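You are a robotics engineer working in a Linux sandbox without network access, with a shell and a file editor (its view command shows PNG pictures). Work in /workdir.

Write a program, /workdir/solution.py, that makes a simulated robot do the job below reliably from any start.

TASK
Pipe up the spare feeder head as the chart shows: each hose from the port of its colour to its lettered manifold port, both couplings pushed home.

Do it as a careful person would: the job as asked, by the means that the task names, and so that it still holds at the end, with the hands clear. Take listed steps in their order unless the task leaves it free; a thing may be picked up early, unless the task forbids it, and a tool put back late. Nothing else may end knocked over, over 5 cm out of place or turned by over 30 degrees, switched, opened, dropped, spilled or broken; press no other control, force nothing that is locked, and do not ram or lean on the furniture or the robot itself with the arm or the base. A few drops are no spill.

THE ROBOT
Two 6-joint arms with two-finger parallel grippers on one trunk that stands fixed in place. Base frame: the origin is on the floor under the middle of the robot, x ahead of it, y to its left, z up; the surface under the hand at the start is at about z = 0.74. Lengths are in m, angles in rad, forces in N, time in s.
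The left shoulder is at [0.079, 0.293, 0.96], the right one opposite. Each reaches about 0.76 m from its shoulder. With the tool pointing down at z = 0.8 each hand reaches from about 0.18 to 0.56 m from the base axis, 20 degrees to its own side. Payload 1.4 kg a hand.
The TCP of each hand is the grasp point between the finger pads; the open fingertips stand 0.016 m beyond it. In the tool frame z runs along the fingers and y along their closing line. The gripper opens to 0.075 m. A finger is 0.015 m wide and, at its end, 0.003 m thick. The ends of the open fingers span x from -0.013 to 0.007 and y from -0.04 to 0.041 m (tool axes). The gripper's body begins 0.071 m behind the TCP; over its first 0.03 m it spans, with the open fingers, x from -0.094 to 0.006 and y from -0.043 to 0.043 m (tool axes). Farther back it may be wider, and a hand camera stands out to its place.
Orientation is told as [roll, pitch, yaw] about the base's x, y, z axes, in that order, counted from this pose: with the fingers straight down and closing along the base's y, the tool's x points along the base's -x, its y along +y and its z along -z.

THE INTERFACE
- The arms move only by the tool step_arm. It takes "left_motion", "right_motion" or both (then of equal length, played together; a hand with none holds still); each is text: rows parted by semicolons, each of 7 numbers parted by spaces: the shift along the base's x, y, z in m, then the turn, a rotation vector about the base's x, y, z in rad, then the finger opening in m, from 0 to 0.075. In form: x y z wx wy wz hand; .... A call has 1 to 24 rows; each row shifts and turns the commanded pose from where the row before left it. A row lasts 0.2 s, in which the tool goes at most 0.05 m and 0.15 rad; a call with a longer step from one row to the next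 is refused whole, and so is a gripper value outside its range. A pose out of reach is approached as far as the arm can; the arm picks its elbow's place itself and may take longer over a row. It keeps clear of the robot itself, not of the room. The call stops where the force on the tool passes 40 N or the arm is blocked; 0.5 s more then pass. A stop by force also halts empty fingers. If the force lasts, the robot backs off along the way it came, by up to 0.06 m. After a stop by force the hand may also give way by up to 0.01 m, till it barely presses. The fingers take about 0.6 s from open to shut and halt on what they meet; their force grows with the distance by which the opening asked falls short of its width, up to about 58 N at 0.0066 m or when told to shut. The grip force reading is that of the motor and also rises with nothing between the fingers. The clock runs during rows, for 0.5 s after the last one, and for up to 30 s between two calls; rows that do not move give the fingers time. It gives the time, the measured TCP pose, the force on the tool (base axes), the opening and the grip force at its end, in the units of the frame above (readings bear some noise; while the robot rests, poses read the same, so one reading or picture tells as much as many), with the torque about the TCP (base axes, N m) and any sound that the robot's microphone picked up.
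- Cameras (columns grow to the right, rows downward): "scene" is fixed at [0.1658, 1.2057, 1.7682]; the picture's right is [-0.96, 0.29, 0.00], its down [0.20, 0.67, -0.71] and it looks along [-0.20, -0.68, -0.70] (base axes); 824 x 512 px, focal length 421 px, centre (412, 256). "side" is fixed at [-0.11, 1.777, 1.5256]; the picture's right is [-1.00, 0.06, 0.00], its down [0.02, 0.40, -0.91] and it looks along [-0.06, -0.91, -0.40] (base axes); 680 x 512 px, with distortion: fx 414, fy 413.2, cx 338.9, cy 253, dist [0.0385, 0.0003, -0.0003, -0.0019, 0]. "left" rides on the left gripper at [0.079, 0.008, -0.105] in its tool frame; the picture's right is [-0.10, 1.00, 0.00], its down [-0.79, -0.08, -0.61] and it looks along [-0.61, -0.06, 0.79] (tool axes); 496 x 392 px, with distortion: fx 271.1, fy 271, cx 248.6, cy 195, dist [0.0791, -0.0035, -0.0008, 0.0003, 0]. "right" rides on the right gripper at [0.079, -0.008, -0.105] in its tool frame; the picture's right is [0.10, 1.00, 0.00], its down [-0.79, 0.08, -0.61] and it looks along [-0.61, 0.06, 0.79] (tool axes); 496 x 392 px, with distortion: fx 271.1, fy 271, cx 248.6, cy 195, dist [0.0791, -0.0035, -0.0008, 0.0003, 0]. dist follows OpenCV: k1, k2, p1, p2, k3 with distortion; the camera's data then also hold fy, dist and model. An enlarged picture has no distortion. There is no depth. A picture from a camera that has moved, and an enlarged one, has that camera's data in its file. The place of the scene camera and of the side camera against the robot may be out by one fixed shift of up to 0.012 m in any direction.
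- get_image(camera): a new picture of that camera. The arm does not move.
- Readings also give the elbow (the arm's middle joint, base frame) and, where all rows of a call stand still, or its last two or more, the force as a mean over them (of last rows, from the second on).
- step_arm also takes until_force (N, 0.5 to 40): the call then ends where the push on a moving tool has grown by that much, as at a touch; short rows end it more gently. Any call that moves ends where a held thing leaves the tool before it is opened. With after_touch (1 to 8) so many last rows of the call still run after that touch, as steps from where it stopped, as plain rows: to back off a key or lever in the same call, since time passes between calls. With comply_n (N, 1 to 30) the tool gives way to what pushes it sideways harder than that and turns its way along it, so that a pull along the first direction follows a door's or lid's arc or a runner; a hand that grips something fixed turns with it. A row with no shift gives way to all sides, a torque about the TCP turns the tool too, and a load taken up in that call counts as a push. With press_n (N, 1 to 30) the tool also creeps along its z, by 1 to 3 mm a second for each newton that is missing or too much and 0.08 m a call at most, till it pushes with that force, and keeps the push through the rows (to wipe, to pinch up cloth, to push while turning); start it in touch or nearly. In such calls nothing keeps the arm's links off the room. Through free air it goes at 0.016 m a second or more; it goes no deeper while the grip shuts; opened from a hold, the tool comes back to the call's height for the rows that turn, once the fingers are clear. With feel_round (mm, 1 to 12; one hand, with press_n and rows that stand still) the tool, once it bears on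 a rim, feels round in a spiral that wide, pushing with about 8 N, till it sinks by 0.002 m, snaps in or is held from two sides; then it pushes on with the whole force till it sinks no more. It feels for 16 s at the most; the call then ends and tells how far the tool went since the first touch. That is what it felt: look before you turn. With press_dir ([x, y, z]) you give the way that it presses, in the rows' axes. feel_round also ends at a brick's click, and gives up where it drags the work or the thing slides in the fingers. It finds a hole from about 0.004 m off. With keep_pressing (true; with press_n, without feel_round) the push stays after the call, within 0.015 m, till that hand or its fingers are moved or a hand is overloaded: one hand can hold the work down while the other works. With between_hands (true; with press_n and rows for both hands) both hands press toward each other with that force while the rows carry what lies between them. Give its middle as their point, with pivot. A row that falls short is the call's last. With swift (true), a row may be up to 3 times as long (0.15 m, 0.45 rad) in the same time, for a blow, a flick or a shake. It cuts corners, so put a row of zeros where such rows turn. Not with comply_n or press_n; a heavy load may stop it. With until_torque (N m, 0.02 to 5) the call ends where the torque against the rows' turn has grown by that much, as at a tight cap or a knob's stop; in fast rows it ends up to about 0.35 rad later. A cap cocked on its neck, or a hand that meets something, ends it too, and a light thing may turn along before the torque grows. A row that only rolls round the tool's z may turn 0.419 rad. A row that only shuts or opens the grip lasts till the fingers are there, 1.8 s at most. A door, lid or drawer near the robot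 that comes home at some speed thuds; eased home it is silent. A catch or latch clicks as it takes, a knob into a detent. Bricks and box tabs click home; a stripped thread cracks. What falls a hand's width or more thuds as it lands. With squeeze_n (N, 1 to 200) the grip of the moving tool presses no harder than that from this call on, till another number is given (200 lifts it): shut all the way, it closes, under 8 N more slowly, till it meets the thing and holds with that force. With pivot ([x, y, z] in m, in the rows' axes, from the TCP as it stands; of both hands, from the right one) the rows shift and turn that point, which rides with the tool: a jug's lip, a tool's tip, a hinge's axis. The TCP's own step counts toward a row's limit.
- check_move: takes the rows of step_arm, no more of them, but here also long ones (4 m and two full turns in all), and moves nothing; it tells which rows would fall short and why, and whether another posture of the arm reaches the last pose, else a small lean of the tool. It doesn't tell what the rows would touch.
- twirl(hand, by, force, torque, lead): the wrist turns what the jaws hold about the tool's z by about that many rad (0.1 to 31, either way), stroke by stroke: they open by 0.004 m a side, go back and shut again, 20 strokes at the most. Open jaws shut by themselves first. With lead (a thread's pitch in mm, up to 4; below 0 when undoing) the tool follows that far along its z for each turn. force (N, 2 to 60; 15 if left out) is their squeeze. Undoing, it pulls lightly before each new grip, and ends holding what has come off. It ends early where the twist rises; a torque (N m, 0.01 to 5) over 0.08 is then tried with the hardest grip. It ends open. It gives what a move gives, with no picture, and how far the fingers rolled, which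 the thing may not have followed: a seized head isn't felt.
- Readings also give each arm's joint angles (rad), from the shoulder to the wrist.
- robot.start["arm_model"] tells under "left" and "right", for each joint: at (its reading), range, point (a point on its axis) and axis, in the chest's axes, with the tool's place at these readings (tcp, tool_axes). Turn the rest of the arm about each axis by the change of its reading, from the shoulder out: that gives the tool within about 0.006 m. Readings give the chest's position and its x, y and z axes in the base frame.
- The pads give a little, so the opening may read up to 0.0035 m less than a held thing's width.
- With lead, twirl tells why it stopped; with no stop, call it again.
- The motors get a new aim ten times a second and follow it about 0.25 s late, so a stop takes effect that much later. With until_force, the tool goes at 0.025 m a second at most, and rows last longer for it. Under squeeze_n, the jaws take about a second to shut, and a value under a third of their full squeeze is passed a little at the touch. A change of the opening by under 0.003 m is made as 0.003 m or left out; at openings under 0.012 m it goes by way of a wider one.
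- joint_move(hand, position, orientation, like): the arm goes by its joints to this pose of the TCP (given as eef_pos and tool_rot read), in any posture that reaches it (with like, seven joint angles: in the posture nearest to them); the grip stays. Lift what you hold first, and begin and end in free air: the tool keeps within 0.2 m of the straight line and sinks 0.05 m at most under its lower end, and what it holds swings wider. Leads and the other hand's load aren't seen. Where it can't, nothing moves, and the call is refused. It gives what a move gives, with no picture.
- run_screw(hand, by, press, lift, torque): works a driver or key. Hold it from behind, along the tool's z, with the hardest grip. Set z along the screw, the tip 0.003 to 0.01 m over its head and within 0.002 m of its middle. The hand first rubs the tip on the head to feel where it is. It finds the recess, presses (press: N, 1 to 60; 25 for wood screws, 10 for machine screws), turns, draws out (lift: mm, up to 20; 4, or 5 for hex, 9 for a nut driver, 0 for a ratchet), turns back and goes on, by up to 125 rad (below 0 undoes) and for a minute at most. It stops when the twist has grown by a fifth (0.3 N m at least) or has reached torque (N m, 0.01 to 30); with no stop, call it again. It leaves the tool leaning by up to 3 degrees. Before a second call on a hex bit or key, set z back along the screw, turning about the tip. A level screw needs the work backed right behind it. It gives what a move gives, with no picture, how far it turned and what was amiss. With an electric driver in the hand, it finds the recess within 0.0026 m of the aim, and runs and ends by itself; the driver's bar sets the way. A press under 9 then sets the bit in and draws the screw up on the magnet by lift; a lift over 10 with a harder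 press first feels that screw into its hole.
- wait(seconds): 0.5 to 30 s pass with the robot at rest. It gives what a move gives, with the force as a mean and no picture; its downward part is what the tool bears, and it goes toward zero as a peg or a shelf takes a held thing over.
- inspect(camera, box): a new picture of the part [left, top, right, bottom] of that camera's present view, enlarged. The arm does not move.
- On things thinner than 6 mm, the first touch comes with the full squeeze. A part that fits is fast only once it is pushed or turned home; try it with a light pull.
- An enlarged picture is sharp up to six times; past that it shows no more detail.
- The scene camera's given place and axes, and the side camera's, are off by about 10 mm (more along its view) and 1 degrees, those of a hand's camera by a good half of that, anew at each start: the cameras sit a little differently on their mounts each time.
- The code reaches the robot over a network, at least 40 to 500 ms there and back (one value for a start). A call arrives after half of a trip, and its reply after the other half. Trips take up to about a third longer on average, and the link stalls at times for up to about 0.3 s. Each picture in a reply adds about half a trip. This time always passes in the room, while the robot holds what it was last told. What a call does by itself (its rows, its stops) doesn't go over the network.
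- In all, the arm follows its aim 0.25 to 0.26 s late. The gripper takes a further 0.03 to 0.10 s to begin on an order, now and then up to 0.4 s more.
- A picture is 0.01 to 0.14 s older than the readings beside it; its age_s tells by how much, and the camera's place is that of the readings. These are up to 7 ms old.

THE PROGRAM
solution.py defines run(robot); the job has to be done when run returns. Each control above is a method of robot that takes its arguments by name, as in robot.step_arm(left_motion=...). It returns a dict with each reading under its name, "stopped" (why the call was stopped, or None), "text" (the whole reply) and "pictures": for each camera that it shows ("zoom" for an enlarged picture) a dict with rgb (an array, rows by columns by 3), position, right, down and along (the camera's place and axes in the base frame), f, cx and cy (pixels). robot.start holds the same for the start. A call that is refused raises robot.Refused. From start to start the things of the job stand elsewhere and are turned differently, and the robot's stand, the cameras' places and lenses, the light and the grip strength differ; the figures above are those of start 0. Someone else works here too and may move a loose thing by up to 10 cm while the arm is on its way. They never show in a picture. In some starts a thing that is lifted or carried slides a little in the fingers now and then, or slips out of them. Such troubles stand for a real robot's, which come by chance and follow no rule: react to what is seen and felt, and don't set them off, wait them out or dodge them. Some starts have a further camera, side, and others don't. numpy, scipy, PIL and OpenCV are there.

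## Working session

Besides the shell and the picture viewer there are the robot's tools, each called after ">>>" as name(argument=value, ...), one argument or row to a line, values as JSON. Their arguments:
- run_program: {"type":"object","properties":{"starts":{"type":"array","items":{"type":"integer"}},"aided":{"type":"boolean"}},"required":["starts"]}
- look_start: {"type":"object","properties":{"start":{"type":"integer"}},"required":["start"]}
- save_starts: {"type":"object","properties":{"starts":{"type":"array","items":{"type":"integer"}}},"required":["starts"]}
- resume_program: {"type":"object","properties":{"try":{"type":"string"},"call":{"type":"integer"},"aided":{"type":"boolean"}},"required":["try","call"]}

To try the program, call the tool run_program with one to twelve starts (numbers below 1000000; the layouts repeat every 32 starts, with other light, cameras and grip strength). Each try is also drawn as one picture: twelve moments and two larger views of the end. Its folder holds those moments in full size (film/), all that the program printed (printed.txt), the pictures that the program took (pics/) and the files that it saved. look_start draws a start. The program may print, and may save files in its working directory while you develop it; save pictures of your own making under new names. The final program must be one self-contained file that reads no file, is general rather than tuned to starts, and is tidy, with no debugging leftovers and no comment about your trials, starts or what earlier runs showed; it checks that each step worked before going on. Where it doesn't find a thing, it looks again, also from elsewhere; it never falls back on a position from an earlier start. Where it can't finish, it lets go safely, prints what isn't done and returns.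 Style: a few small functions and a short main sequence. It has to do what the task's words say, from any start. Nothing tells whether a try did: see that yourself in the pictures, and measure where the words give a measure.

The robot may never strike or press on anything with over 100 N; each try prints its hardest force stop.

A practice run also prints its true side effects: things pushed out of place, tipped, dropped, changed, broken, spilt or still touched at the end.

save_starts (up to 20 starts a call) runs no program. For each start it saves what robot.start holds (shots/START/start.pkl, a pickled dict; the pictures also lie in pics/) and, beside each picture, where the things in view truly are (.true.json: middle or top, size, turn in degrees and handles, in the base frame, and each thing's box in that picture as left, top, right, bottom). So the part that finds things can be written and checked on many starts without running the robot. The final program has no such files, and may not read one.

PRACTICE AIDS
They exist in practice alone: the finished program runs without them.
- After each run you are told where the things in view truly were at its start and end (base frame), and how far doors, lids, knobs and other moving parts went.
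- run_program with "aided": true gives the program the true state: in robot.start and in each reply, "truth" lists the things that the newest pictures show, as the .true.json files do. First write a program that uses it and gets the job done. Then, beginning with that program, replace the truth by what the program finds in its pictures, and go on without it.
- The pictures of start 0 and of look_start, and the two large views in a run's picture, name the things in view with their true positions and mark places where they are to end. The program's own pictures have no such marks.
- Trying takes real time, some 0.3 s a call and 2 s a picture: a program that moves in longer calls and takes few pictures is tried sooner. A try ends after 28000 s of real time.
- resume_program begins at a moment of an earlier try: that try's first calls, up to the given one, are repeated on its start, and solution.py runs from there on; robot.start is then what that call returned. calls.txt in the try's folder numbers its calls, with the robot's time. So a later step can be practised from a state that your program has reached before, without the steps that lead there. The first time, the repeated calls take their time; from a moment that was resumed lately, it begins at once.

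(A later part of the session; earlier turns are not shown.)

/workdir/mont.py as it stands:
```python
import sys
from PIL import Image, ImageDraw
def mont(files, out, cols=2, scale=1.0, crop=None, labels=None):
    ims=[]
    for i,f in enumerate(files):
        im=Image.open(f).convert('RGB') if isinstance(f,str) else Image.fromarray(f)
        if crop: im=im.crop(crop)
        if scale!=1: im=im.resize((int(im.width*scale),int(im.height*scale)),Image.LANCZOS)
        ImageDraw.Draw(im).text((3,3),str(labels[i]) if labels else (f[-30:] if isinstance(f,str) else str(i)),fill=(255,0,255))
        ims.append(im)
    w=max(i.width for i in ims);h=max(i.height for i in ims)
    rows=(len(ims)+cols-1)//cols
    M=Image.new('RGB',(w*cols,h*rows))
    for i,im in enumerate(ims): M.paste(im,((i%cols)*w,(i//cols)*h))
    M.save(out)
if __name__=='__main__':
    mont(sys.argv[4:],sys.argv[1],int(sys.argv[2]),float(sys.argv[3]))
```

```bash
cd /workdir; cat > devbase.py <<'E'
import numpy as np, pickle, time, os, sys, cv2
from scipy.spatial.transform import Rotation as Ro
np.set_printoptions(precision=4,suppress=True,linewidth=200)
DOWN=np.diag([-1.,1,-1])
def rot(v): return Ro.from_rotvec(v).as_matrix()
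def pose(yaw,tilt,roll=0):
    return rot([0,0,yaw])@rot([roll,0,0])@rot([0,-tilt,0])@DOWN
def read(r,h): return np.array(r[h+'_eef_pos']), Ro.from_euler('xyz',r[h+'_tool_rot']).as_matrix()@DOWN
def rows(dp,dw,w,n=None,hold=0):
    n=n or int(max(1,np.ceil(np.linalg.norm(dp)/0.04),np.ceil(np.linalg.norm(dw)/0.13)))
    r=' '.join('%.5f'%v for v in [*(np.array(dp)/n),*(np.array(dw)/n),w])
    return ';'.join([r]*n+['0 0 0 0 0 0 %.4f'%w]*hold)
LOG=[]
def keep(tag,r):
    LOG.append((tag,r)); return r
def dump(): pickle.dump(LOG,open('log.pkl','wb'))
E
cat > exp.py <<'E'
def run(robot):
    print(os.getcwd(), os.listdir('.'), os.path.exists('/workdir/kin.py'), [a for a in dir(robot) if a[0]!='_'])
    r=robot.start; h='left'
    def go(p,R,w,**k):
        nonlocal r
        p0,R0=read(r,h)
        t=time.time()
        r=robot.step_arm(**{h+'_motion':rows(np.array(p)-p0,Ro.from_matrix(R@R0.T).as_rotvec(),w)},**k)
        p1,R1=read(r,h)
        print('go',p,'err',p1-p,np.degrees(Ro.from_matrix(R1@R.T).as_rotvec()),r['stopped'],list(r['pictures']),'t',r['time'],'real',time.time()-t)
        return r
    def pic(c,box=None):
        t=time.time()
        x=keep(c,robot.inspect(camera=c,box=box) if box else robot.get_image(camera=c))
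        print('pic',time.time()-t,{k:(v['rgb'].shape,v['f'],v['cx'],v['cy']) for k,v in x['pictures'].items()},list(x))
        return x
    print(go([0.40,0.15,0.90],pose(0,0.2),0.075)['text'])
    print(pic('left')['text'])
    go([0.44,0.15,0.83],pose(0,0.3),0.0)
    pic('left')
    print(pic('left',[124,98,372,294])['text'])
    go([0.42,0.15,0.80],pose(0,0.5),0.075)
    pic('left')
    pic('left',[200,150,324,248])
    pic('scene',[140,200,280,380])
    for i in range(3):
        r=robot.step_arm(left_motion='0 0 0 0 0 0 0.075'); print(r['left_eef_pos'],r['left_force'],r['time'])
    for i in range(4):
        r=robot.step_arm(left_motion='0 0 0.001 0 0 0 0.075'); print(r['left_eef_pos'],r['left_force'],r['time'])
    print(robot.check_move(left_motion='0.3 0 0 0 0 0 0.075'))
    go([0.44,0.42,0.88],pose(0,0.3),0.075)
    pic('left')
    go([0.40,0.55,0.80],pose(0,0.3),0.075)
    pic('left')
    pic('left',[124,98,372,294])
    dump()
E
cat devbase.py exp.py > solution.py
```

```text
(no output)
```

>>> run_program(
  starts=[0],
  aided=true,
)

```text
start 0: the program ran to its end; ended at 21 s after 22 calls; force stops 0; side effects: none; picture: runs/003_start0/film.png
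truly, at the start (base frame, m): green hose middle [0.326, 0.572, 0.744]; green coupling middle [0.452, 0.591, 0.748], turned -95.0 degrees; green coupling middle [0.447, 0.531, 0.748], turned -95.0 degrees; red hose middle [0.51, 0.415, 0.744]; red coupling middle [0.629, 0.417, 0.748], turned -92.0 degrees; red coupling middle [0.628, 0.357, 0.748], turned -92.0 degrees; blue hose middle [0.667, 0.249, 0.744]; blue coupling middle [0.695, 0.124, 0.748], turned 179.0 degrees; blue coupling middle [0.635, 0.125, 0.748], turned 179.0 degrees; yellow hose middle [0.525, -0.094, 0.747]; yellow coupling middle [0.64, -0.045, 0.748], turned -123.0 degrees; yellow coupling middle [0.607, -0.096, 0.749], turned -123.0 degrees; white hose middle [0.567, -0.11, 0.752]; white coupling middle [0.68, -0.112, 0.748], turned -106.0 degrees; white coupling middle [0.663, -0.17, 0.748], turned -106.0 degrees; end cone middle [0.483, -0.605, 0.751], turned -90.0 degrees
truly, at the end (base frame, m): green hose middle [0.326, 0.572, 0.744]; green coupling middle [0.452, 0.591, 0.748], turned -95.0 degrees; green coupling middle [0.447, 0.531, 0.748], turned -95.0 degrees; red hose middle [0.51, 0.415, 0.744]; red coupling middle [0.629, 0.417, 0.748], turned -92.0 degrees; red coupling middle [0.628, 0.357, 0.748], turned -92.0 degrees; blue hose middle [0.667, 0.249, 0.744]; blue coupling middle [0.695, 0.124, 0.748], turned 179.0 degrees; blue coupling middle [0.635, 0.125, 0.748], turned 179.0 degrees; yellow hose middle [0.525, -0.094, 0.747]; yellow coupling middle [0.64, -0.045, 0.748], turned -123.0 degrees; yellow coupling middle [0.607, -0.096, 0.749], turned -123.0 degrees; white hose middle [0.567, -0.11, 0.752]; white coupling middle [0.68, -0.112, 0.748], turned -106.0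 degrees; white coupling middle [0.663, -0.17, 0.748], turned -106.0 degrees; thumb nut middle [0.388, 0.646, 0.748], turned -90.0 degrees
name': 'red coupling', 'centre': [0.629, 0.417, 0.748], 'size': [0.017, 0.017, 0.05], 'yaw': -92.0, 'tilt': 90, 'foot_top_z': [0.74, 0.757]}, {'name': 'red coupling', 'centre': [0.628, 0.357, 0.748], 'size': [0.017, 0.017, 0.05], 'yaw': -92.0, 'tilt': 90, 'foot_top_z': [0.74, 0.757]}, {'name': 'blue hose', 'centre': [0.667, 0.249, 0.744], 'corners': [[0.648, 0.33, 0.743], [0.635, 0.148, 0.748], [0.695, 0.147, 0.748], [0.691, 0.333, 0.743]], 'top_z': 0.749}, {'name': 'blue coupling', 'centre': [0.695, 0.124, 0.748], 'size': [0.017, 0.017, 0.05], 'yaw': 179.0, 'tilt': 90, 'foot_top_z': [0.74, 0.757]}, {'name': 'blue coupling', 'centre': [0.635, 0.125, 0.748], 'size': [0.017, 0.017, 0.05], 'yaw': 179.0, 'tilt': 90, 'foot_top_z': [0.74, 0.757]}, {'name': 'yellow hose', 'centre': [0.525, -0.094, 0.747], 'corners': [[0.444, -0.132, 0.743], [0.461, -0.155, 0.745], [0.62, -0.033, 0.748], [0.607, -0.027, 0.748]], 'top_z': 0.754}, {'name': 'yellow coupling', 'centre': [0.64, -0.045, 0.748], 'size': [0.017, 0.017, 0.05], 'yaw': -123.0, 'tilt': 90, 'foot_top_z': [0.74, 0.757]}, {'name': 'yellow coupling', 'centre': [0.607, -0.096, 0.749], 'size': [0.017, 0.017, 0.05], 'yaw': -123.0, 'tilt': 90, 'foot_top_z': [0.74, 0.757]}, {'name': 'white hose', 'centre': [0.567, -0.11, 0.752], 'corners': [[0.493, -0.137, 0.758], [0.641, -0.163, 0.748], [0.658, -0.106, 0.748], [0.575, -0.036, 0.754]], 'top_z': 0.768}, {'name': 'white coupling', 'centre': [0.68, -0.112, 0.748], 'size': [0.017, 0.017, 0.05], 'yaw': -106.0, 'tilt': 90, 'foot_top_z': [0.74, 0.757]}, {'name': 'white coupling', 'centre': [0.663, -0.17, 0.748], 'size': [0.017, 0.017, 0.05], 'yaw': -106.0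, 'tilt': 90, 'foot_top_z': [0.74, 0.757]}, {'name': 'end cone', 'centre': [0.483, -0.605, 0.751], 'size': [0.042, 0.042, 0.022], 'yaw': -90.0, 'tilt': 180, 'foot_top_z': [0.74, 0.762]}], 'pictures': {}}
go [0.44, 0.42, 0.88] err [ 0.0005 -0.0006  0.0025] [ 0.5474 -0.6294  0.3442] None [] t 17.6 real 1.4504494667053223
pic 1.4471755027770996 {'left': ((392, 496, 3), 271.1, 248.6, 195.0)} ['stopped', 'text', 'taken', 'truth', 'pictures']
go [0.4, 0.55, 0.8] err [-0.0014 -0.0008 -0.0001] [-0.1656  0.5726  0.1792] None [] t 19.7 real 1.1534638404846191
pic 1.0040483474731445 {'left': ((392, 496, 3), 271.1, 248.6, 195.0)} ['stopped', 'text', 'taken', 'truth', 'pictures']
pic 0.8098626136779785 {'zoom': ((388, 496, 3), 541.8, 249.2, 191.7)} ['stopped', 'text', '2.00 times; it has an f, cx and cy of its own', 'truth', 'pictures']
```

```bash
cd /workdir; ls -R runs/003_start0 | head -60; cut -c1-420 runs/003_start0/printed.txt; cat runs/003_start0/calls.txt | cut -c1-150 | head -8
```

```text
runs/003_start0:
calls.txt
film
film.png
log.pkl
pics
printed.txt
solution.py

runs/003_start0/film:
00_0s.png
01_0s.png
02_6s.png
03_6s.png
04_6s.png
05_12s.png
06_12s.png
07_18s.png
08_18s.png
09_18s.png
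10_21s.png
11_21s.png

runs/003_start0/pics:
000_left.json
000_left.png
000_right.json
000_right.png
000_scene.json
000_scene.png
000_side.json
000_side.png
002_left.json
002_left.png
004_left.json
004_left.png
005_zoom.json
005_zoom.png
008_left.json
008_left.png
009_zoom.json
009_zoom.png
010_zoom.json
010_zoom.png
022_left.json
022_left.png
024_left.json
024_left.png
025_zoom.json
025_zoom.png
/workdir/runs/003_start0 ['.link', 'solution.py', 'printed.txt', 'pics'] True ['Refused', 'start']
go [0.4, 0.15, 0.9] err [-0.0028  0.0002  0.0002] [ 0.0002  0.1719 -0.1146] None [] t 1.7 real 1.7503376007080078
time: 1.7
left_eef_pos: [0.3972, 0.1502, 0.9002]
left_tool_rot: [0.0, -0.197, -0.002]
left_force: [-1.6, -0.1, 0.3]
left_moment: [0.02, 0.04, -0.01]
left_width: 0.075
left_finger_force: 0.0
left_joint angles: [0.407, 0.389, 0.0, 1.658, 0.911, 1.648, 0.398]
left_elbow: [0.1711, 0.252, 1.2039]
right_eef_pos: [0.2994, -0.3929, 0.9944]
right_tool_rot: [-0.007, 0.008, -0.005]
right_force: [0.2, -0.4, -0.6]
right_moment: [0.0, 0.0, 0.0]
right_width: 0.075
right_finger_force: 0.1
right_joint angles: [-0.312, 0.105, 0.0, 1.66, 1.382, 1.58, -0.307]
right_elbow: [0.1051, -0.3151, 1.2228]
left joints allow a turn about the tool's z of: [2.618, -1.571]
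chest position: [-0.0, -0.0, 0.9602]
chest axes: [[1.0, 0.0, 0.0], [0.0, 1.0, 0.0], [0.0, 0.0, 1.0]]
pic 1.1298596858978271 {'left': ((392, 496, 3), 271.1, 248.6, 195.0)} ['stopped', 'text', 'taken', 'truth', 'pictures']
taken
go [0.44, 0.15, 0.83] err [ 0.003  -0.0002  0.0011] [-0.2727 -0.2301  0.3159] None [] t 3.7 real 1.0663995742797852
pic 1.0592350959777832 {'left': ((392, 496, 3), 271.1, 248.6, 195.0)} ['stopped', 'text', 'taken', 'truth', 'pictures']
pic 1.0443661212921143 {'zoom': ((388, 496, 3), 541.8, 249.2, 191.7)} ['stopped', 'text', '2.00 times; it has an f, cx and cy of its own', 'truth', 'pictures']
2.00 times; it has an f, cx and cy of its own
go [0.42, 0.15, 0.8] err [-0.0003  0.0001 -0.0019] [ 0.3555  0.5714 -0.3251] None [] t 5.9 real 1.4532132148742676
pic 1.3678057193756104 {'left': ((392, 496, 3), 271.1, 248.6, 195.0)} ['stopped', 'text', 'taken', 'truth', 'pictures']
pic 0.8538427352905273 {'zoom': ((388, 496, 3), 1075.4, 195.4, 178.0)} ['stopped', 'text', '3.97 times; it has an f, cx and cy of its own', 'truth', 'pictures']
pic 1.1393897533416748 {'zoom': ((512, 824, 3), 1196.5, 986.6, 159.3)} ['stopped', 'text', '2.84 times; it has an f, cx and cy of its own', 'truth', 'pictures']
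[0.4195, 0.15, 0.7981] [0.2, -1.2, -0.5] 8.5
[0.4195, 0.1501, 0.7981] [0.8, -0.8, -1.1] 9.6
[0.4195, 0.1501, 0.7981] [0.3, -1.2, -0.1] 10.6
[0.4197, 0.1499, 0.7986] [1.0, 0.2, -0.4] 11.7
[0.4199, 0.1498, 0.799] [-0.2, -0.4, -1.4] 12.7
[0.42, 0.1494, 0.801] [1.4, -0.8, 0.1] 13.7
[0.42, 0.1496, 0.8018] [-0.1, -0.4, -0.1] 14.8
{'stopped': None, 'text': 'left hand would fall short: row 1 (row 1: the arm is stretched; short by 0.075 m and 0.0 rad; no clear posture reaches the last pose from here)', 'left hand would fall short': 'row 1 (row 1: the arm is stretched; short by 0.075 m and 0.0 rad; no clear posture reaches the last pose from here)', 'truth': [{'name': 'green hose', 'centre': [0.326, 0.572, 0.744], 'corners': [[0.245, 0.551, 0.743
go [0.44, 0.42, 0.88] err [ 0.0005 -0.0006  0.0025] [ 0.5474 -0.6294  0.3442] None [] t 17.6 real 1.4504494667053223
pic 1.4471755027770996 {'left': ((392, 496, 3), 271.1, 248.6, 195.0)} ['stopped', 'text', 'taken', 'truth', 'pictures']
go [0.4, 0.55, 0.8] err [-0.0014 -0.0008 -0.0001] [-0.1656  0.5726  0.1792] None [] t 19.7 real 1.1534638404846191
pic 1.0040483474731445 {'left': ((392, 496, 3), 271.1, 248.6, 195.0)} ['stopped', 'text', 'taken', 'truth', 'pictures']
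pic 0.8098626136779785 {'zoom': ((388, 496, 3), 541.8, 249.2, 191.7)} ['stopped', 'text', '2.00 times; it has an f, cx and cy of its own', 'truth', 'pictures']
1 1.7 s step_arm
2 2.1 s get_image
3 3.7 s step_arm
4 4.0 s get_image
5 4.5 s inspect
6 5.9 s step_arm
7 6.2 s get_image
8 6.7 s inspect
```

```bash
cd /workdir; python3 -c "
from mont import mont
import glob
mont(sorted(glob.glob('runs/003_start0/pics/0*.png'))[4:],'v/a.png',3,1,crop=(0,0,600,392))"; cat runs/003_start0/pics/005_zoom.json; echo; cat runs/003_start0/pics/004_left.json
```

```text
{"position": [0.3367, 0.1575, 0.9074], "right": [0.088, 0.9957, 0.0271], "down": [0.5689, -0.0726, 0.8192], "along": [0.8177, -0.0567, -0.5728], "f": 541.8, "cx": 249.2, "cy": 191.7, "age_s": 0.044}
{"position": [0.3367, 0.1575, 0.9074], "right": [0.088, 0.9957, 0.027], "down": [0.5689, -0.0725, 0.8192], "along": [0.8177, -0.0567, -0.5728], "f": 271.1, "cx": 248.6, "cy": 195.0, "fy": 271.0, "dist": [0.0791, -0.0035, -0.0008, 0.0003, 0], "model": "radial", "age_s": 0.036}
```

View /workdir/v/a.png

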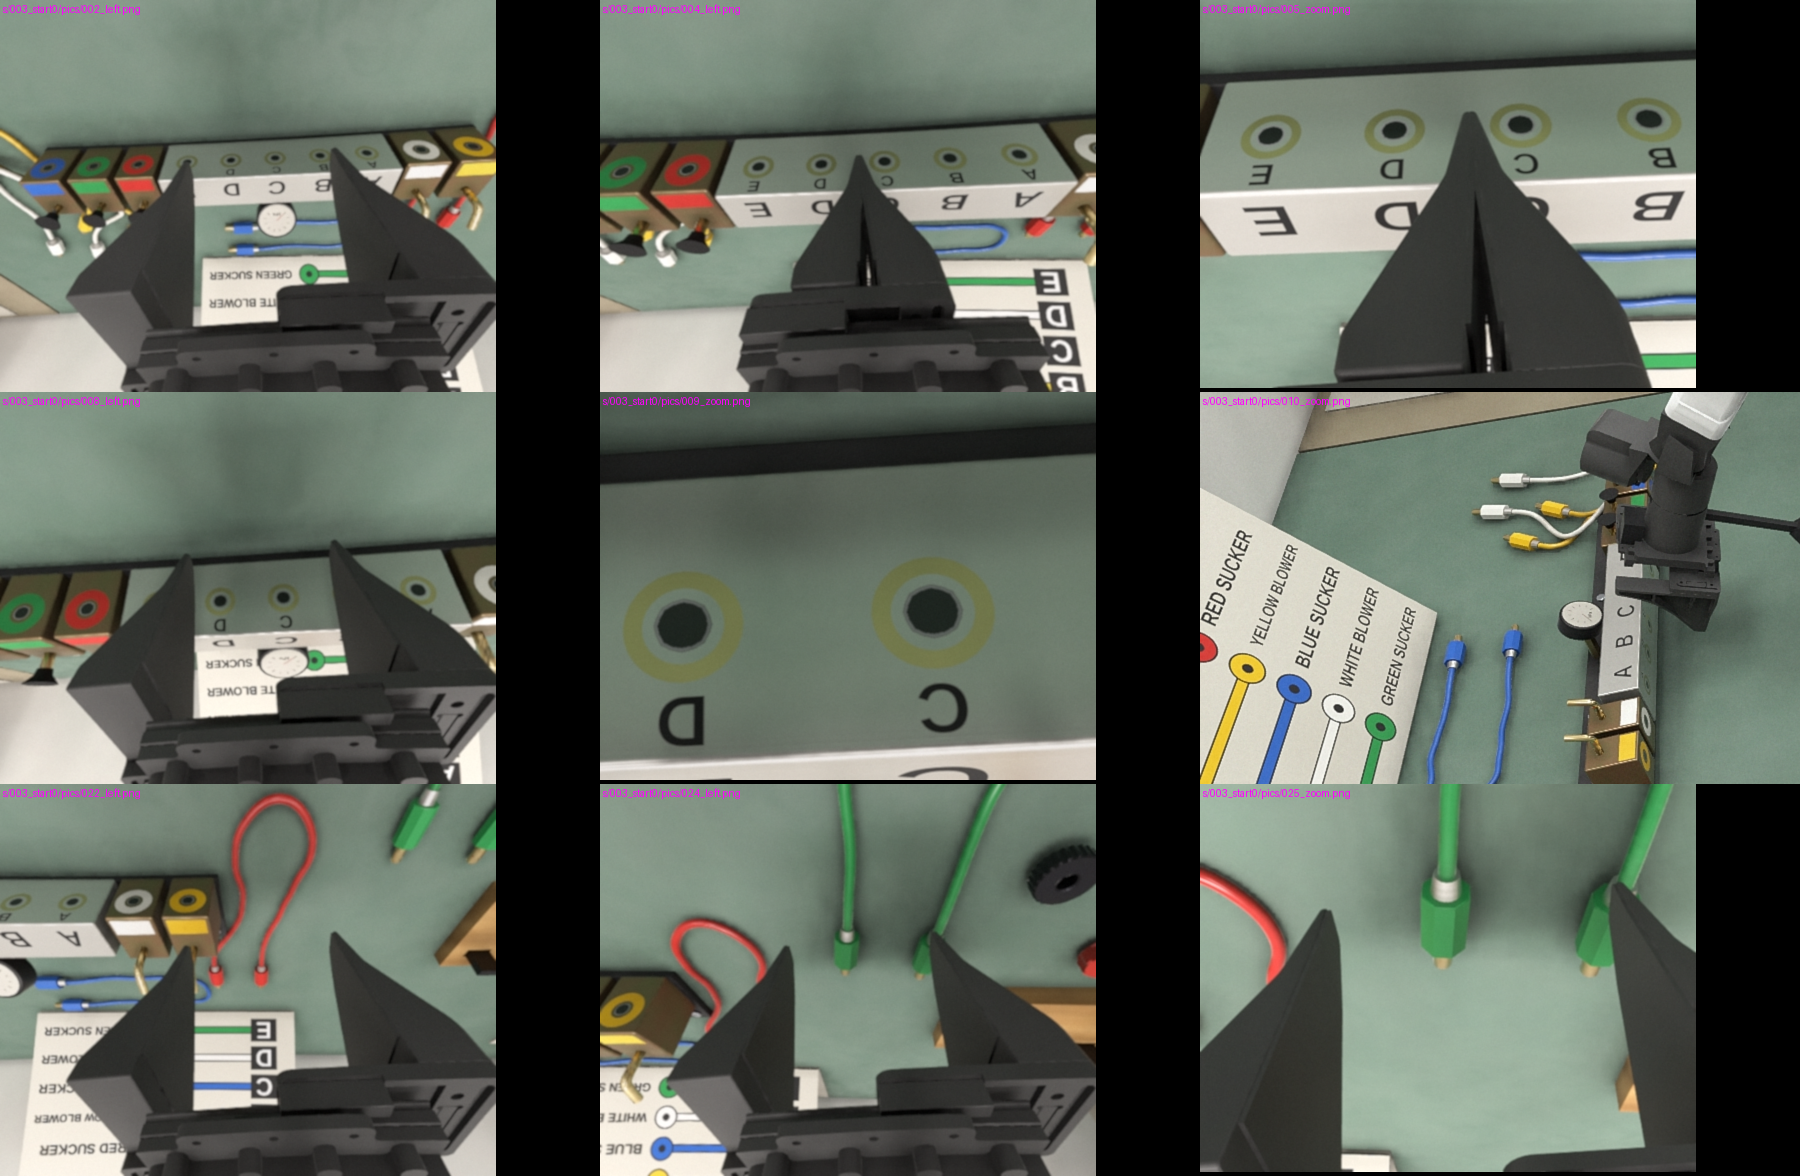

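```bash
cd /workdir
cat > exp.py <<'E'
def run(robot):
    r=robot.start
    cmd={h:read(r,h) for h in ('left','right')}
    keep('start',{k:v for k,v in r.items()})
    def go(h,p,R,w,**k):
        nonlocal r
        p0,R0=cmd[h]
        r=robot.step_arm(**{h+'_motion':rows(np.array(p)-p0,Ro.from_matrix(R@R0.T).as_rotvec(),w,hold=2)},**k)
        cmd[h]=(np.array(p),R)
        p1,R1=read(r,h)
        print('go',p,'err',p1-p,np.degrees(Ro.from_matrix(R1@R.T).as_rotvec()),r['stopped'])
        return r
    def pic(c,box=None):
        x=robot.inspect(camera=c,box=box) if box else robot.get_image(camera=c)
        keep(c,{**r,**x})
    D=np.radians
    def view(h,target,dist,yaw,tilt,roll=0,w=0.0):
        R=pose(D(yaw),D(tilt),D(roll))
        # target seen above the finger tips in the picture
        d=R@np.array([-0.36,0,0.93]); p=np.array(target)-d*dist-R@np.array([0.079,0,-0.105])
        p[2]=max(p[2],0.85)
        go(h,p,R,w); pic(h)
    for h,ys in (('left',0.15),('right',0.03)):
        go(h,[0.33,0.3 if h=='left' else -0.3,0.95],pose(0,0),0.075); pic(h); pic(h,[145,110,375,220])
        go(h,[0.33,0.3 if h=='left' else -0.3,0.95],pose(0,0),0.0); pic(h); pic(h,[200,110,320,220])
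        V=[(.34,0,10),(.26,0,10),(.34,0,25),(.26,0,30),(.3,0,40),(.3,30,25),(.3,-30,25),(.3,-50,15),(.36,-20,0),(.36,20,5),(.25,15,35),(.25,-15,35)]
        if h=='right': V=[(.34,0,20),(.28,10,25),(.34,20,25),(.26,30,30),(.3,45,35),(.3,60,15),(.36,30,5),(.26,0,35)]
        for i,(dist,yaw,tilt) in enumerate(V):
            view(h,[0.51,ys+(0.08 if i%3==1 else -0.06 if i%3==2 else 0)*(1 if h=='left' else .4),0.77],dist,yaw,tilt,(i%3-1)*8)
            if h=='left' and i in (2,3,4):
                for b in ([0,40,200,200],[150,40,350,200],[296,40,496,200]): pic(h,b)
        go(h,[0.25,0.4 if h=='left' else -0.4,1.0],pose(0,0),0.075)
    dump()
E
cat devbase.py exp.py > solution.py
```

```text
(no output)
```

>>> run_program(
  starts=[8,14,21],
  aided=true,
)

```text
start 8: the program ran to its end; ended at 53 s after 63 calls; force stops 0; side effects: none; picture: runs/004_start8/film.png
truly, at the start (base frame, m): green hose middle [0.542, 0.553, 0.744]; green coupling middle [0.669, 0.565, 0.748], turned -98.0 degrees; green coupling middle [0.66, 0.506, 0.748], turned -98.0 degrees; red hose middle [0.55, 0.438, 0.744]; red coupling middle [0.676, 0.46, 0.748], turned -94.0 degrees; red coupling middle [0.671, 0.4, 0.748], turned -94.0 degrees; blue hose middle [0.636, 0.181, 0.744]; blue coupling middle [0.644, 0.054, 0.748], turned 170.0 degrees; blue coupling middle [0.585, 0.064, 0.748], turned 170.0 degrees; yellow hose middle [0.537, -0.086, 0.749]; yellow coupling middle [0.637, -0.005, 0.748], turned -99.0 degrees; yellow coupling middle [0.628, -0.064, 0.748], turned -99.0 degrees; white hose middle [0.543, -0.241, 0.744]; white coupling middle [0.669, -0.216, 0.748], turned -93.0 degrees; white coupling middle [0.666, -0.276, 0.748],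 turned -93.0 degrees; end cone middle [0.483, -0.605, 0.751], turned -90.0 degrees
truly, at the end (base frame, m): green hose middle [0.542, 0.553, 0.744]; green coupling middle [0.669, 0.565, 0.748], turned -98.0 degrees; green coupling middle [0.66, 0.506, 0.748], turned -98.0 degrees; red hose middle [0.55, 0.438, 0.744]; red coupling middle [0.676, 0.46, 0.748], turned -94.0 degrees; red coupling middle [0.671, 0.4, 0.748], turned -94.0 degrees; blue hose middle [0.636, 0.181, 0.744]; blue coupling middle [0.644, 0.054, 0.748], turned 170.0 degrees; blue coupling middle [0.585, 0.064, 0.748], turned 170.0 degrees; yellow hose middle [0.537, -0.086, 0.749]; yellow coupling middle [0.637, -0.005, 0.748], turned -99.0 degrees; yellow coupling middle [0.628, -0.064, 0.748], turned -99.0 degrees; white hose middle [0.543, -0.241, 0.744]; white coupling middle [0.669, -0.216, 0.748], turned -93.0 degrees; white coupling middle [0.666, -0.276, 0.748], turned -93.0 degrees; end cone middle [0.483, -0.605, 0.751], turned -90.0 degrees
go [0.33, 0.3, 0.95] err [-0.0014  0.0004  0.0012] [-0.0575  0.2291  0.1147] None
go [0.33, 0.3, 0.95] err [-0.0011  0.0008 -0.0003] [-0.0575  0.2291  0.1147] None
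go [0.4306 0.1779 0.9685] err [-0.0006  0.0024  0.0018] [ 0.1555 -0.0068 -0.0608] None
go [0.4719 0.23   0.9022] err [-0.0007  0.0004  0.0008] [-0.2823  0.3743 -0.0488] None
go [0.3814 0.0659 0.9414] err [-0.     -0.001   0.0013] [-0.7161  0.0921 -0.2855] None
go [0.429  0.1655 0.8801] err [-0.001   0.0016  0.0006] [0.3005 0.5412 0.298 ] None
go [0.3759 0.23   0.8847] err [-0.0006  0.0002 -0.0009] [-0.4844  0.2931 -0.1747] None
go [0.4337 0.0226 0.914 ] err [0.0003 0.0005 0.0011] [ 0.0843 -0.0352 -0.1322] None
go [0.4337 0.2174 0.914 ] err [ 0.0012 -0.0006 -0.0004] [-0.0198 -0.2583  0.4336] None
go [0.463  0.286  0.9306] err [ 0.0003 -0.0025 -0.0003] [-0.3161 -0.2651 -0.0192] None
go [0.4515 0.0773 0.9976] err [ 0.0013  0.0628 -0.0219] [-5.0604 -2.4046 -9.5771] None
go [0.4331 0.1553 0.9923] err [ 0.0014  0.0641 -0.0234] [-0.1764 -6.9107 -8.3934] None
go [0.4307 0.2087 0.8681] err [ 0.0029  0.062  -0.0206] [ 2.8575 -4.2917 -9.0961] None
go [0.4271 0.0981 0.8672] err [ 0.0025  0.0638 -0.0214] [ 0.9906 -4.4555 -9.5177] None
go [0.25, 0.4, 1.0] err [ 0.0025  0.0638 -0.0224] [-3.8973 -5.4076 -8.4715] None
go [0.33, -0.3, 0.95] err [ 0.0007 -0.0008  0.002 ] [ 0.115  -0.1716  0.2867] None
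go [0.33, -0.3, 0.95] err [-0.0003 -0.0004  0.0016] [ 0.1148 -0.1144  0.2293] None
go [0.397  0.0556 0.9518] err [-0.0031 -0.0124 -0.0001] [0.76   0.4138 0.4149] None
go [0.4259 0.0472 0.9016] err [-0.0037 -0.013  -0.0027] [ 0.2678  0.589  -0.2065] None
go [ 0.3974 -0.0606  0.9414] err [-0.0027 -0.0116 -0.0022] [ 0.3531  0.6863 -0.1177] None
go [0.4321 0.0029 0.8801] err [-0.004  -0.0106 -0.0008] [0.6019 0.9656 0.0853] None
go [ 0.4226 -0.0254  0.8959] err [-0.0029 -0.0126 -0.0022] [-0.2455  0.7146 -0.0812] None
go [ 0.4928 -0.0684  0.929 ] err [-0.0022 -0.0126  0.0002] [ 0.0569  0.3254 -0.2014] None
go [0.4334 0.0218 0.9923] err [ 0.0433 -0.0838 -0.0534] [15.1994  3.8339 24.1283] None
go [0.4196 0.062  0.8737] err [ 0.0433 -0.0841 -0.051 ] [ 1.5659 -7.5495 27.8387] None
go [0.25, -0.4, 1.0] err [ 0.0435 -0.0839 -0.0525] [17.1245 -8.156  21.2373] None

start 14: the program ran to its end; ended at 66 s after 63 calls; force stops 0; side effects: none; picture: runs/004_start14/film.png
truly, at the start (base frame, m): green hose middle [0.402, 0.536, 0.744]; green coupling middle [0.525, 0.569, 0.748], turned -89.0 degrees; green coupling middle [0.526, 0.509, 0.748], turned -89.0 degrees; red hose middle [0.295, 0.355, 0.744]; red coupling middle [0.423, 0.363, 0.748], turned -100.0 degrees; red coupling middle [0.412, 0.304, 0.748], turned -100.0 degrees; blue hose middle [0.625, 0.292, 0.744]; blue coupling middle [0.651, 0.168, 0.748], turned 178.0 degrees; blue coupling middle [0.591, 0.169, 0.748], turned 178.0 degrees; yellow hose middle [0.34, -0.167, 0.744]; yellow coupling middle [0.442, -0.09, 0.748], turned -67.0 degrees; yellow coupling middle [0.465, -0.145, 0.748], turned -67.0 degrees; white hose middle [0.569, -0.218, 0.744]; white coupling middle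 [0.673, -0.144, 0.748], turned -68.0 degrees; white coupling middle [0.695, -0.199, 0.748], turned -68.0 degrees; end cone middle [0.483, -0.605, 0.751], turned -90.0 degrees
truly, at the end (base frame, m): green hose middle [0.402, 0.536, 0.744]; green coupling middle [0.525, 0.569, 0.748], turned -89.0 degrees; green coupling middle [0.526, 0.509, 0.748], turned -89.0 degrees; red hose middle [0.295, 0.355, 0.744]; red coupling middle [0.423, 0.363, 0.748], turned -100.0 degrees; red coupling middle [0.412, 0.304, 0.748], turned -100.0 degrees; blue hose middle [0.625, 0.292, 0.744]; blue coupling middle [0.651, 0.168, 0.748], turned 178.0 degrees; blue coupling middle [0.591, 0.169, 0.748], turned 178.0 degrees; yellow hose middle [0.34, -0.167, 0.744]; yellow coupling middle [0.442, -0.09, 0.748], turned -67.0 degrees; yellow coupling middle [0.465, -0.145, 0.748], turned -67.0 degrees; white hose middle [0.569, -0.218, 0.744]; white coupling middle [0.673, -0.144, 0.748], turned -68.0 degrees; white coupling middle [0.695, -0.199, 0.748], turned -68.0 degrees; end cone middle [0.483, -0.605, 0.751], turned -90.0 degrees
go [0.33, 0.3, 0.95] err [0.0009 0.0017 0.0006] [0.1144 0.1148 0.2291] None
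go [0.33, 0.3, 0.95] err [0.001  0.0013 0.0003] [0.229  0.2294 0.1141] None
go [0.4306 0.1779 0.9685] err [ 0.0005 -0.0031  0.0008] [ 0.0467 -0.1813 -0.0805] None
go [0.4719 0.23   0.9022] err [ 0.0002 -0.0007 -0.0001] [-0.2829  0.3164  0.1802] None
go [0.3814 0.0659 0.9414] err [-0.0026 -0.0008 -0.0019] [-0.1967  0.0588 -0.1605] None
go [0.429  0.1655 0.8801] err [-0.0024  0.0004 -0.0028] [0.1289 0.1825 0.3577] None
go [0.3759 0.23   0.8847] err [ 0.0011 -0.0006 -0.0028] [-0.1762  0.2938 -0.0323] None
go [0.4337 0.0226 0.914 ] err [0.0006 0.0011 0.0011] [ 0.0412 -0.184  -0.4095] None
go [0.4337 0.2174 0.914 ] err [ 0.0001 -0.0001 -0.0023] [0.0128 0.0447 0.5   ] None
go [0.463  0.286  0.9306] err [ 0.0026 -0.0018 -0.0011] [-0.2987 -0.1085  0.6384] None
go [0.4515 0.0773 0.9976] err [ 0.0025  0.0639 -0.0214] [-5.0326 -2.7224 -9.9223] None
go [0.4331 0.1553 0.9923] err [ 0.0013  0.0642 -0.0214] [ 0.0988 -6.4677 -8.4464] None
go [0.4307 0.2087 0.8681] err [ 0.0016  0.0643 -0.0186] [ 2.9289 -4.454  -9.0576] None
go [0.4271 0.0981 0.8672] err [-0.0007  0.0644 -0.0207] [ 0.7159 -4.504  -9.3973] None
go [0.25, 0.4, 1.0] err [ 0.0064  0.061  -0.0232] [-3.7354 -5.354  -8.7479] None
go [0.33, -0.3, 0.95] err [-0.0025 -0.0004 -0.0025] [-0.1152  0.2862  0.2295] None
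go [0.33, -0.3, 0.95] err [-0.0029 -0.0005 -0.0033] [-0.1148  0.2291  0.1148] None
go [0.397  0.0556 0.9518] err [-0.0042 -0.0104 -0.0016] [1.1335 0.5444 0.2046] None
go [0.4259 0.0472 0.9016] err [-0.0026 -0.0124 -0.0035] [ 0.0017  0.6011 -0.3264] None
go [ 0.3974 -0.0606  0.9414] err [-0.0026 -0.0116 -0.0029] [ 0.2025  0.643  -0.1316] None
go [0.4321 0.0029 0.8801] err [-0.0056 -0.0135 -0.0011] [0.3308 0.9201 0.0582] None
go [ 0.4226 -0.0254  0.8959] err [-0.0033 -0.0133 -0.001 ] [-0.2584  0.8628 -0.131 ] None
go [ 0.4928 -0.0684  0.929 ] err [-0.0022 -0.0137  0.0015] [-0.0022  0.2317 -0.2307] None
go [0.4334 0.0218 0.9923] err [ 0.0477 -0.0918 -0.0565] [16.2946  4.4371 26.1563] None
go [0.4196 0.062  0.8737] err [ 0.0477 -0.0923 -0.0554] [ 1.5375 -8.0576 29.8671] None
go [0.25, -0.4, 1.0] err [ 0.0454 -0.0909 -0.055 ] [18.0481 -8.4738 22.9125] None

start 21: the program ran to its end; ended at 64 s after 63 calls; force stops 0; side effects: none; picture: runs/004_start21/film.png
truly, at the start (base frame, m): green hose middle [0.328, 0.552, 0.744]; green coupling middle [0.444, 0.604, 0.748], turned -80.0 degrees; green coupling middle [0.455, 0.545, 0.748], turned -80.0 degrees; red hose middle [0.327, 0.462, 0.744]; red coupling middle [0.453, 0.482, 0.748], turned -94.0 degrees; red coupling middle [0.448, 0.422, 0.748], turned -94.0 degrees; blue hose middle [0.59, 0.115, 0.744]; blue coupling middle [0.647, 0.013, 0.748], turned -150.0 degrees; blue coupling middle [0.595, -0.017, 0.748], turned -150.0 degrees; yellow hose middle [0.455, -0.146, 0.744]; yellow coupling middle [0.581, -0.121, 0.748], turned -92.0 degrees; yellow coupling middle [0.578, -0.181, 0.748], turned -92.0 degrees; white hose middle [0.313, -0.257, 0.744]; white coupling middle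 [0.429, -0.206, 0.748], turned -80.0 degrees; white coupling middle [0.44, -0.265, 0.748], turned -80.0 degrees; end cone middle [0.483, -0.605, 0.751], turned -90.0 degrees
truly, at the end (base frame, m): green hose middle [0.328, 0.552, 0.744]; green coupling middle [0.444, 0.604, 0.748], turned -80.0 degrees; green coupling middle [0.455, 0.545, 0.748], turned -80.0 degrees; red hose middle [0.327, 0.462, 0.744]; red coupling middle [0.453, 0.482, 0.748], turned -94.0 degrees; red coupling middle [0.448, 0.422, 0.748], turned -94.0 degrees; blue hose middle [0.59, 0.115, 0.744]; blue coupling middle [0.647, 0.013, 0.748], turned -150.0 degrees; blue coupling middle [0.595, -0.017, 0.748], turned -150.0 degrees; yellow hose middle [0.455, -0.146, 0.744]; yellow coupling middle [0.581, -0.121, 0.748], turned -92.0 degrees; yellow coupling middle [0.578, -0.181, 0.748], turned -92.0 degrees; white hose middle [0.313, -0.257, 0.744]; white coupling middle [0.429, -0.206, 0.748], turned -80.0 degrees; white coupling middle [0.44, -0.265, 0.748], turned -80.0 degrees; end cone middle [0.483, -0.605, 0.751], turned -90.0 degrees
go [0.33, 0.3, 0.95] err [-0.0008 -0.0002  0.0019] [ 0.     -0.1146  0.    ] None
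go [0.33, 0.3, 0.95] err [-0.0013  0.0007  0.0013] [-0.1148  0.1144  0.2293] None
go [0.4306 0.1779 0.9685] err [-0.0003  0.0003  0.0011] [ 0.1059 -0.2945 -0.0704] None
go [0.4719 0.23   0.9022] err [-0.0021  0.0001  0.0001] [-0.2825  0.0868  0.3515] None
go [0.3814 0.0659 0.9414] err [-0.0001 -0.0024 -0.0014] [-0.345   0.1837 -0.3466] None
go [0.429  0.1655 0.8801] err [0.0009 0.0004 0.0004] [0.2684 0.3092 0.4996] None
go [0.3759 0.23   0.8847] err [-0.0022 -0.0012 -0.0004] [-0.2216  0.4652  0.1605] None
go [0.4337 0.0226 0.914 ] err [ 0.0006 -0.0005  0.0016] [-0.2382 -0.3218 -0.2674] None
go [0.4337 0.2174 0.914 ] err [ 0.0007  0.0004 -0.0005] [ 0.1492 -0.1499  0.3669] None
go [0.463  0.286  0.9306] err [-0.     -0.0021 -0.0003] [-0.4228 -0.1378 -0.1216] None
go [0.4515 0.0773 0.9976] err [ 0.0053  0.0622 -0.0216] [ -5.6334  -3.3246 -10.0717] None
go [0.4331 0.1553 0.9923] err [ 0.0009  0.0655 -0.0232] [-0.1222 -6.5326 -8.5356] None
go [0.4307 0.2087 0.8681] err [ 0.0004  0.063  -0.0231] [ 3.0012 -4.4511 -9.4458] None
go [0.4271 0.0981 0.8672] err [ 0.0026  0.0653 -0.0228] [ 0.7543 -4.7193 -9.4622] None
go [0.25, 0.4, 1.0] err [ 0.0046  0.0664 -0.0216] [-3.831  -5.7444 -8.9331] None
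go [0.33, -0.3, 0.95] err [-0.001   0.0001  0.0018] [-0.1152  0.2289  0.2867] None
go [0.33, -0.3, 0.95] err [-0.0007  0.0002  0.0006] [-0.1148  0.1144  0.172 ] None
go [0.397  0.0556 0.9518] err [-0.0031 -0.0111 -0.0011] [0.7613 0.4115 0.0711] None
go [0.4259 0.0472 0.9016] err [-0.0024 -0.0138 -0.0025] [ 0.2973  0.4193 -0.3205] None
go [ 0.3974 -0.0606  0.9414] err [-0.0023 -0.0141 -0.0021] [ 0.0723  0.724  -0.4658] None
go [0.4321 0.0029 0.8801] err [-0.0035 -0.0134 -0.0008] [ 0.1849  0.9583 -0.1133] None
go [ 0.4226 -0.0254  0.8959] err [-0.0029 -0.0141 -0.0034] [ 0.0029  0.7993 -0.0323] None
go [ 0.4928 -0.0684  0.929 ] err [-0.0016 -0.0145 -0.0003] [-0.1292  0.2459 -0.0163] None
go [0.4334 0.0218 0.9923] err [ 0.0449 -0.085  -0.0522] [15.3065  3.5169 23.9741] None
go [0.4196 0.062  0.8737] err [ 0.0457 -0.0861 -0.0503] [ 1.366  -7.48   27.7538] None
go [0.25, -0.4, 1.0] err [ 0.0461 -0.087  -0.0536] [16.8405 -7.9895 21.5341] None
```

```bash
cd /workdir; python3 -c "
from mont import mont
import pickle
L=pickle.load(open('runs/004_start8/log.pkl','rb'))
ims=[list(r['pictures'].values())[0]['rgb'] for t,r in L[1:]]
print(len(ims))
idx=[1,3,4,5,6,7,8,9,14,18,20,21]
mont([ims[i] for i in idx],'v/a.png',4,1,labels=idx)"
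```

```text
37
```

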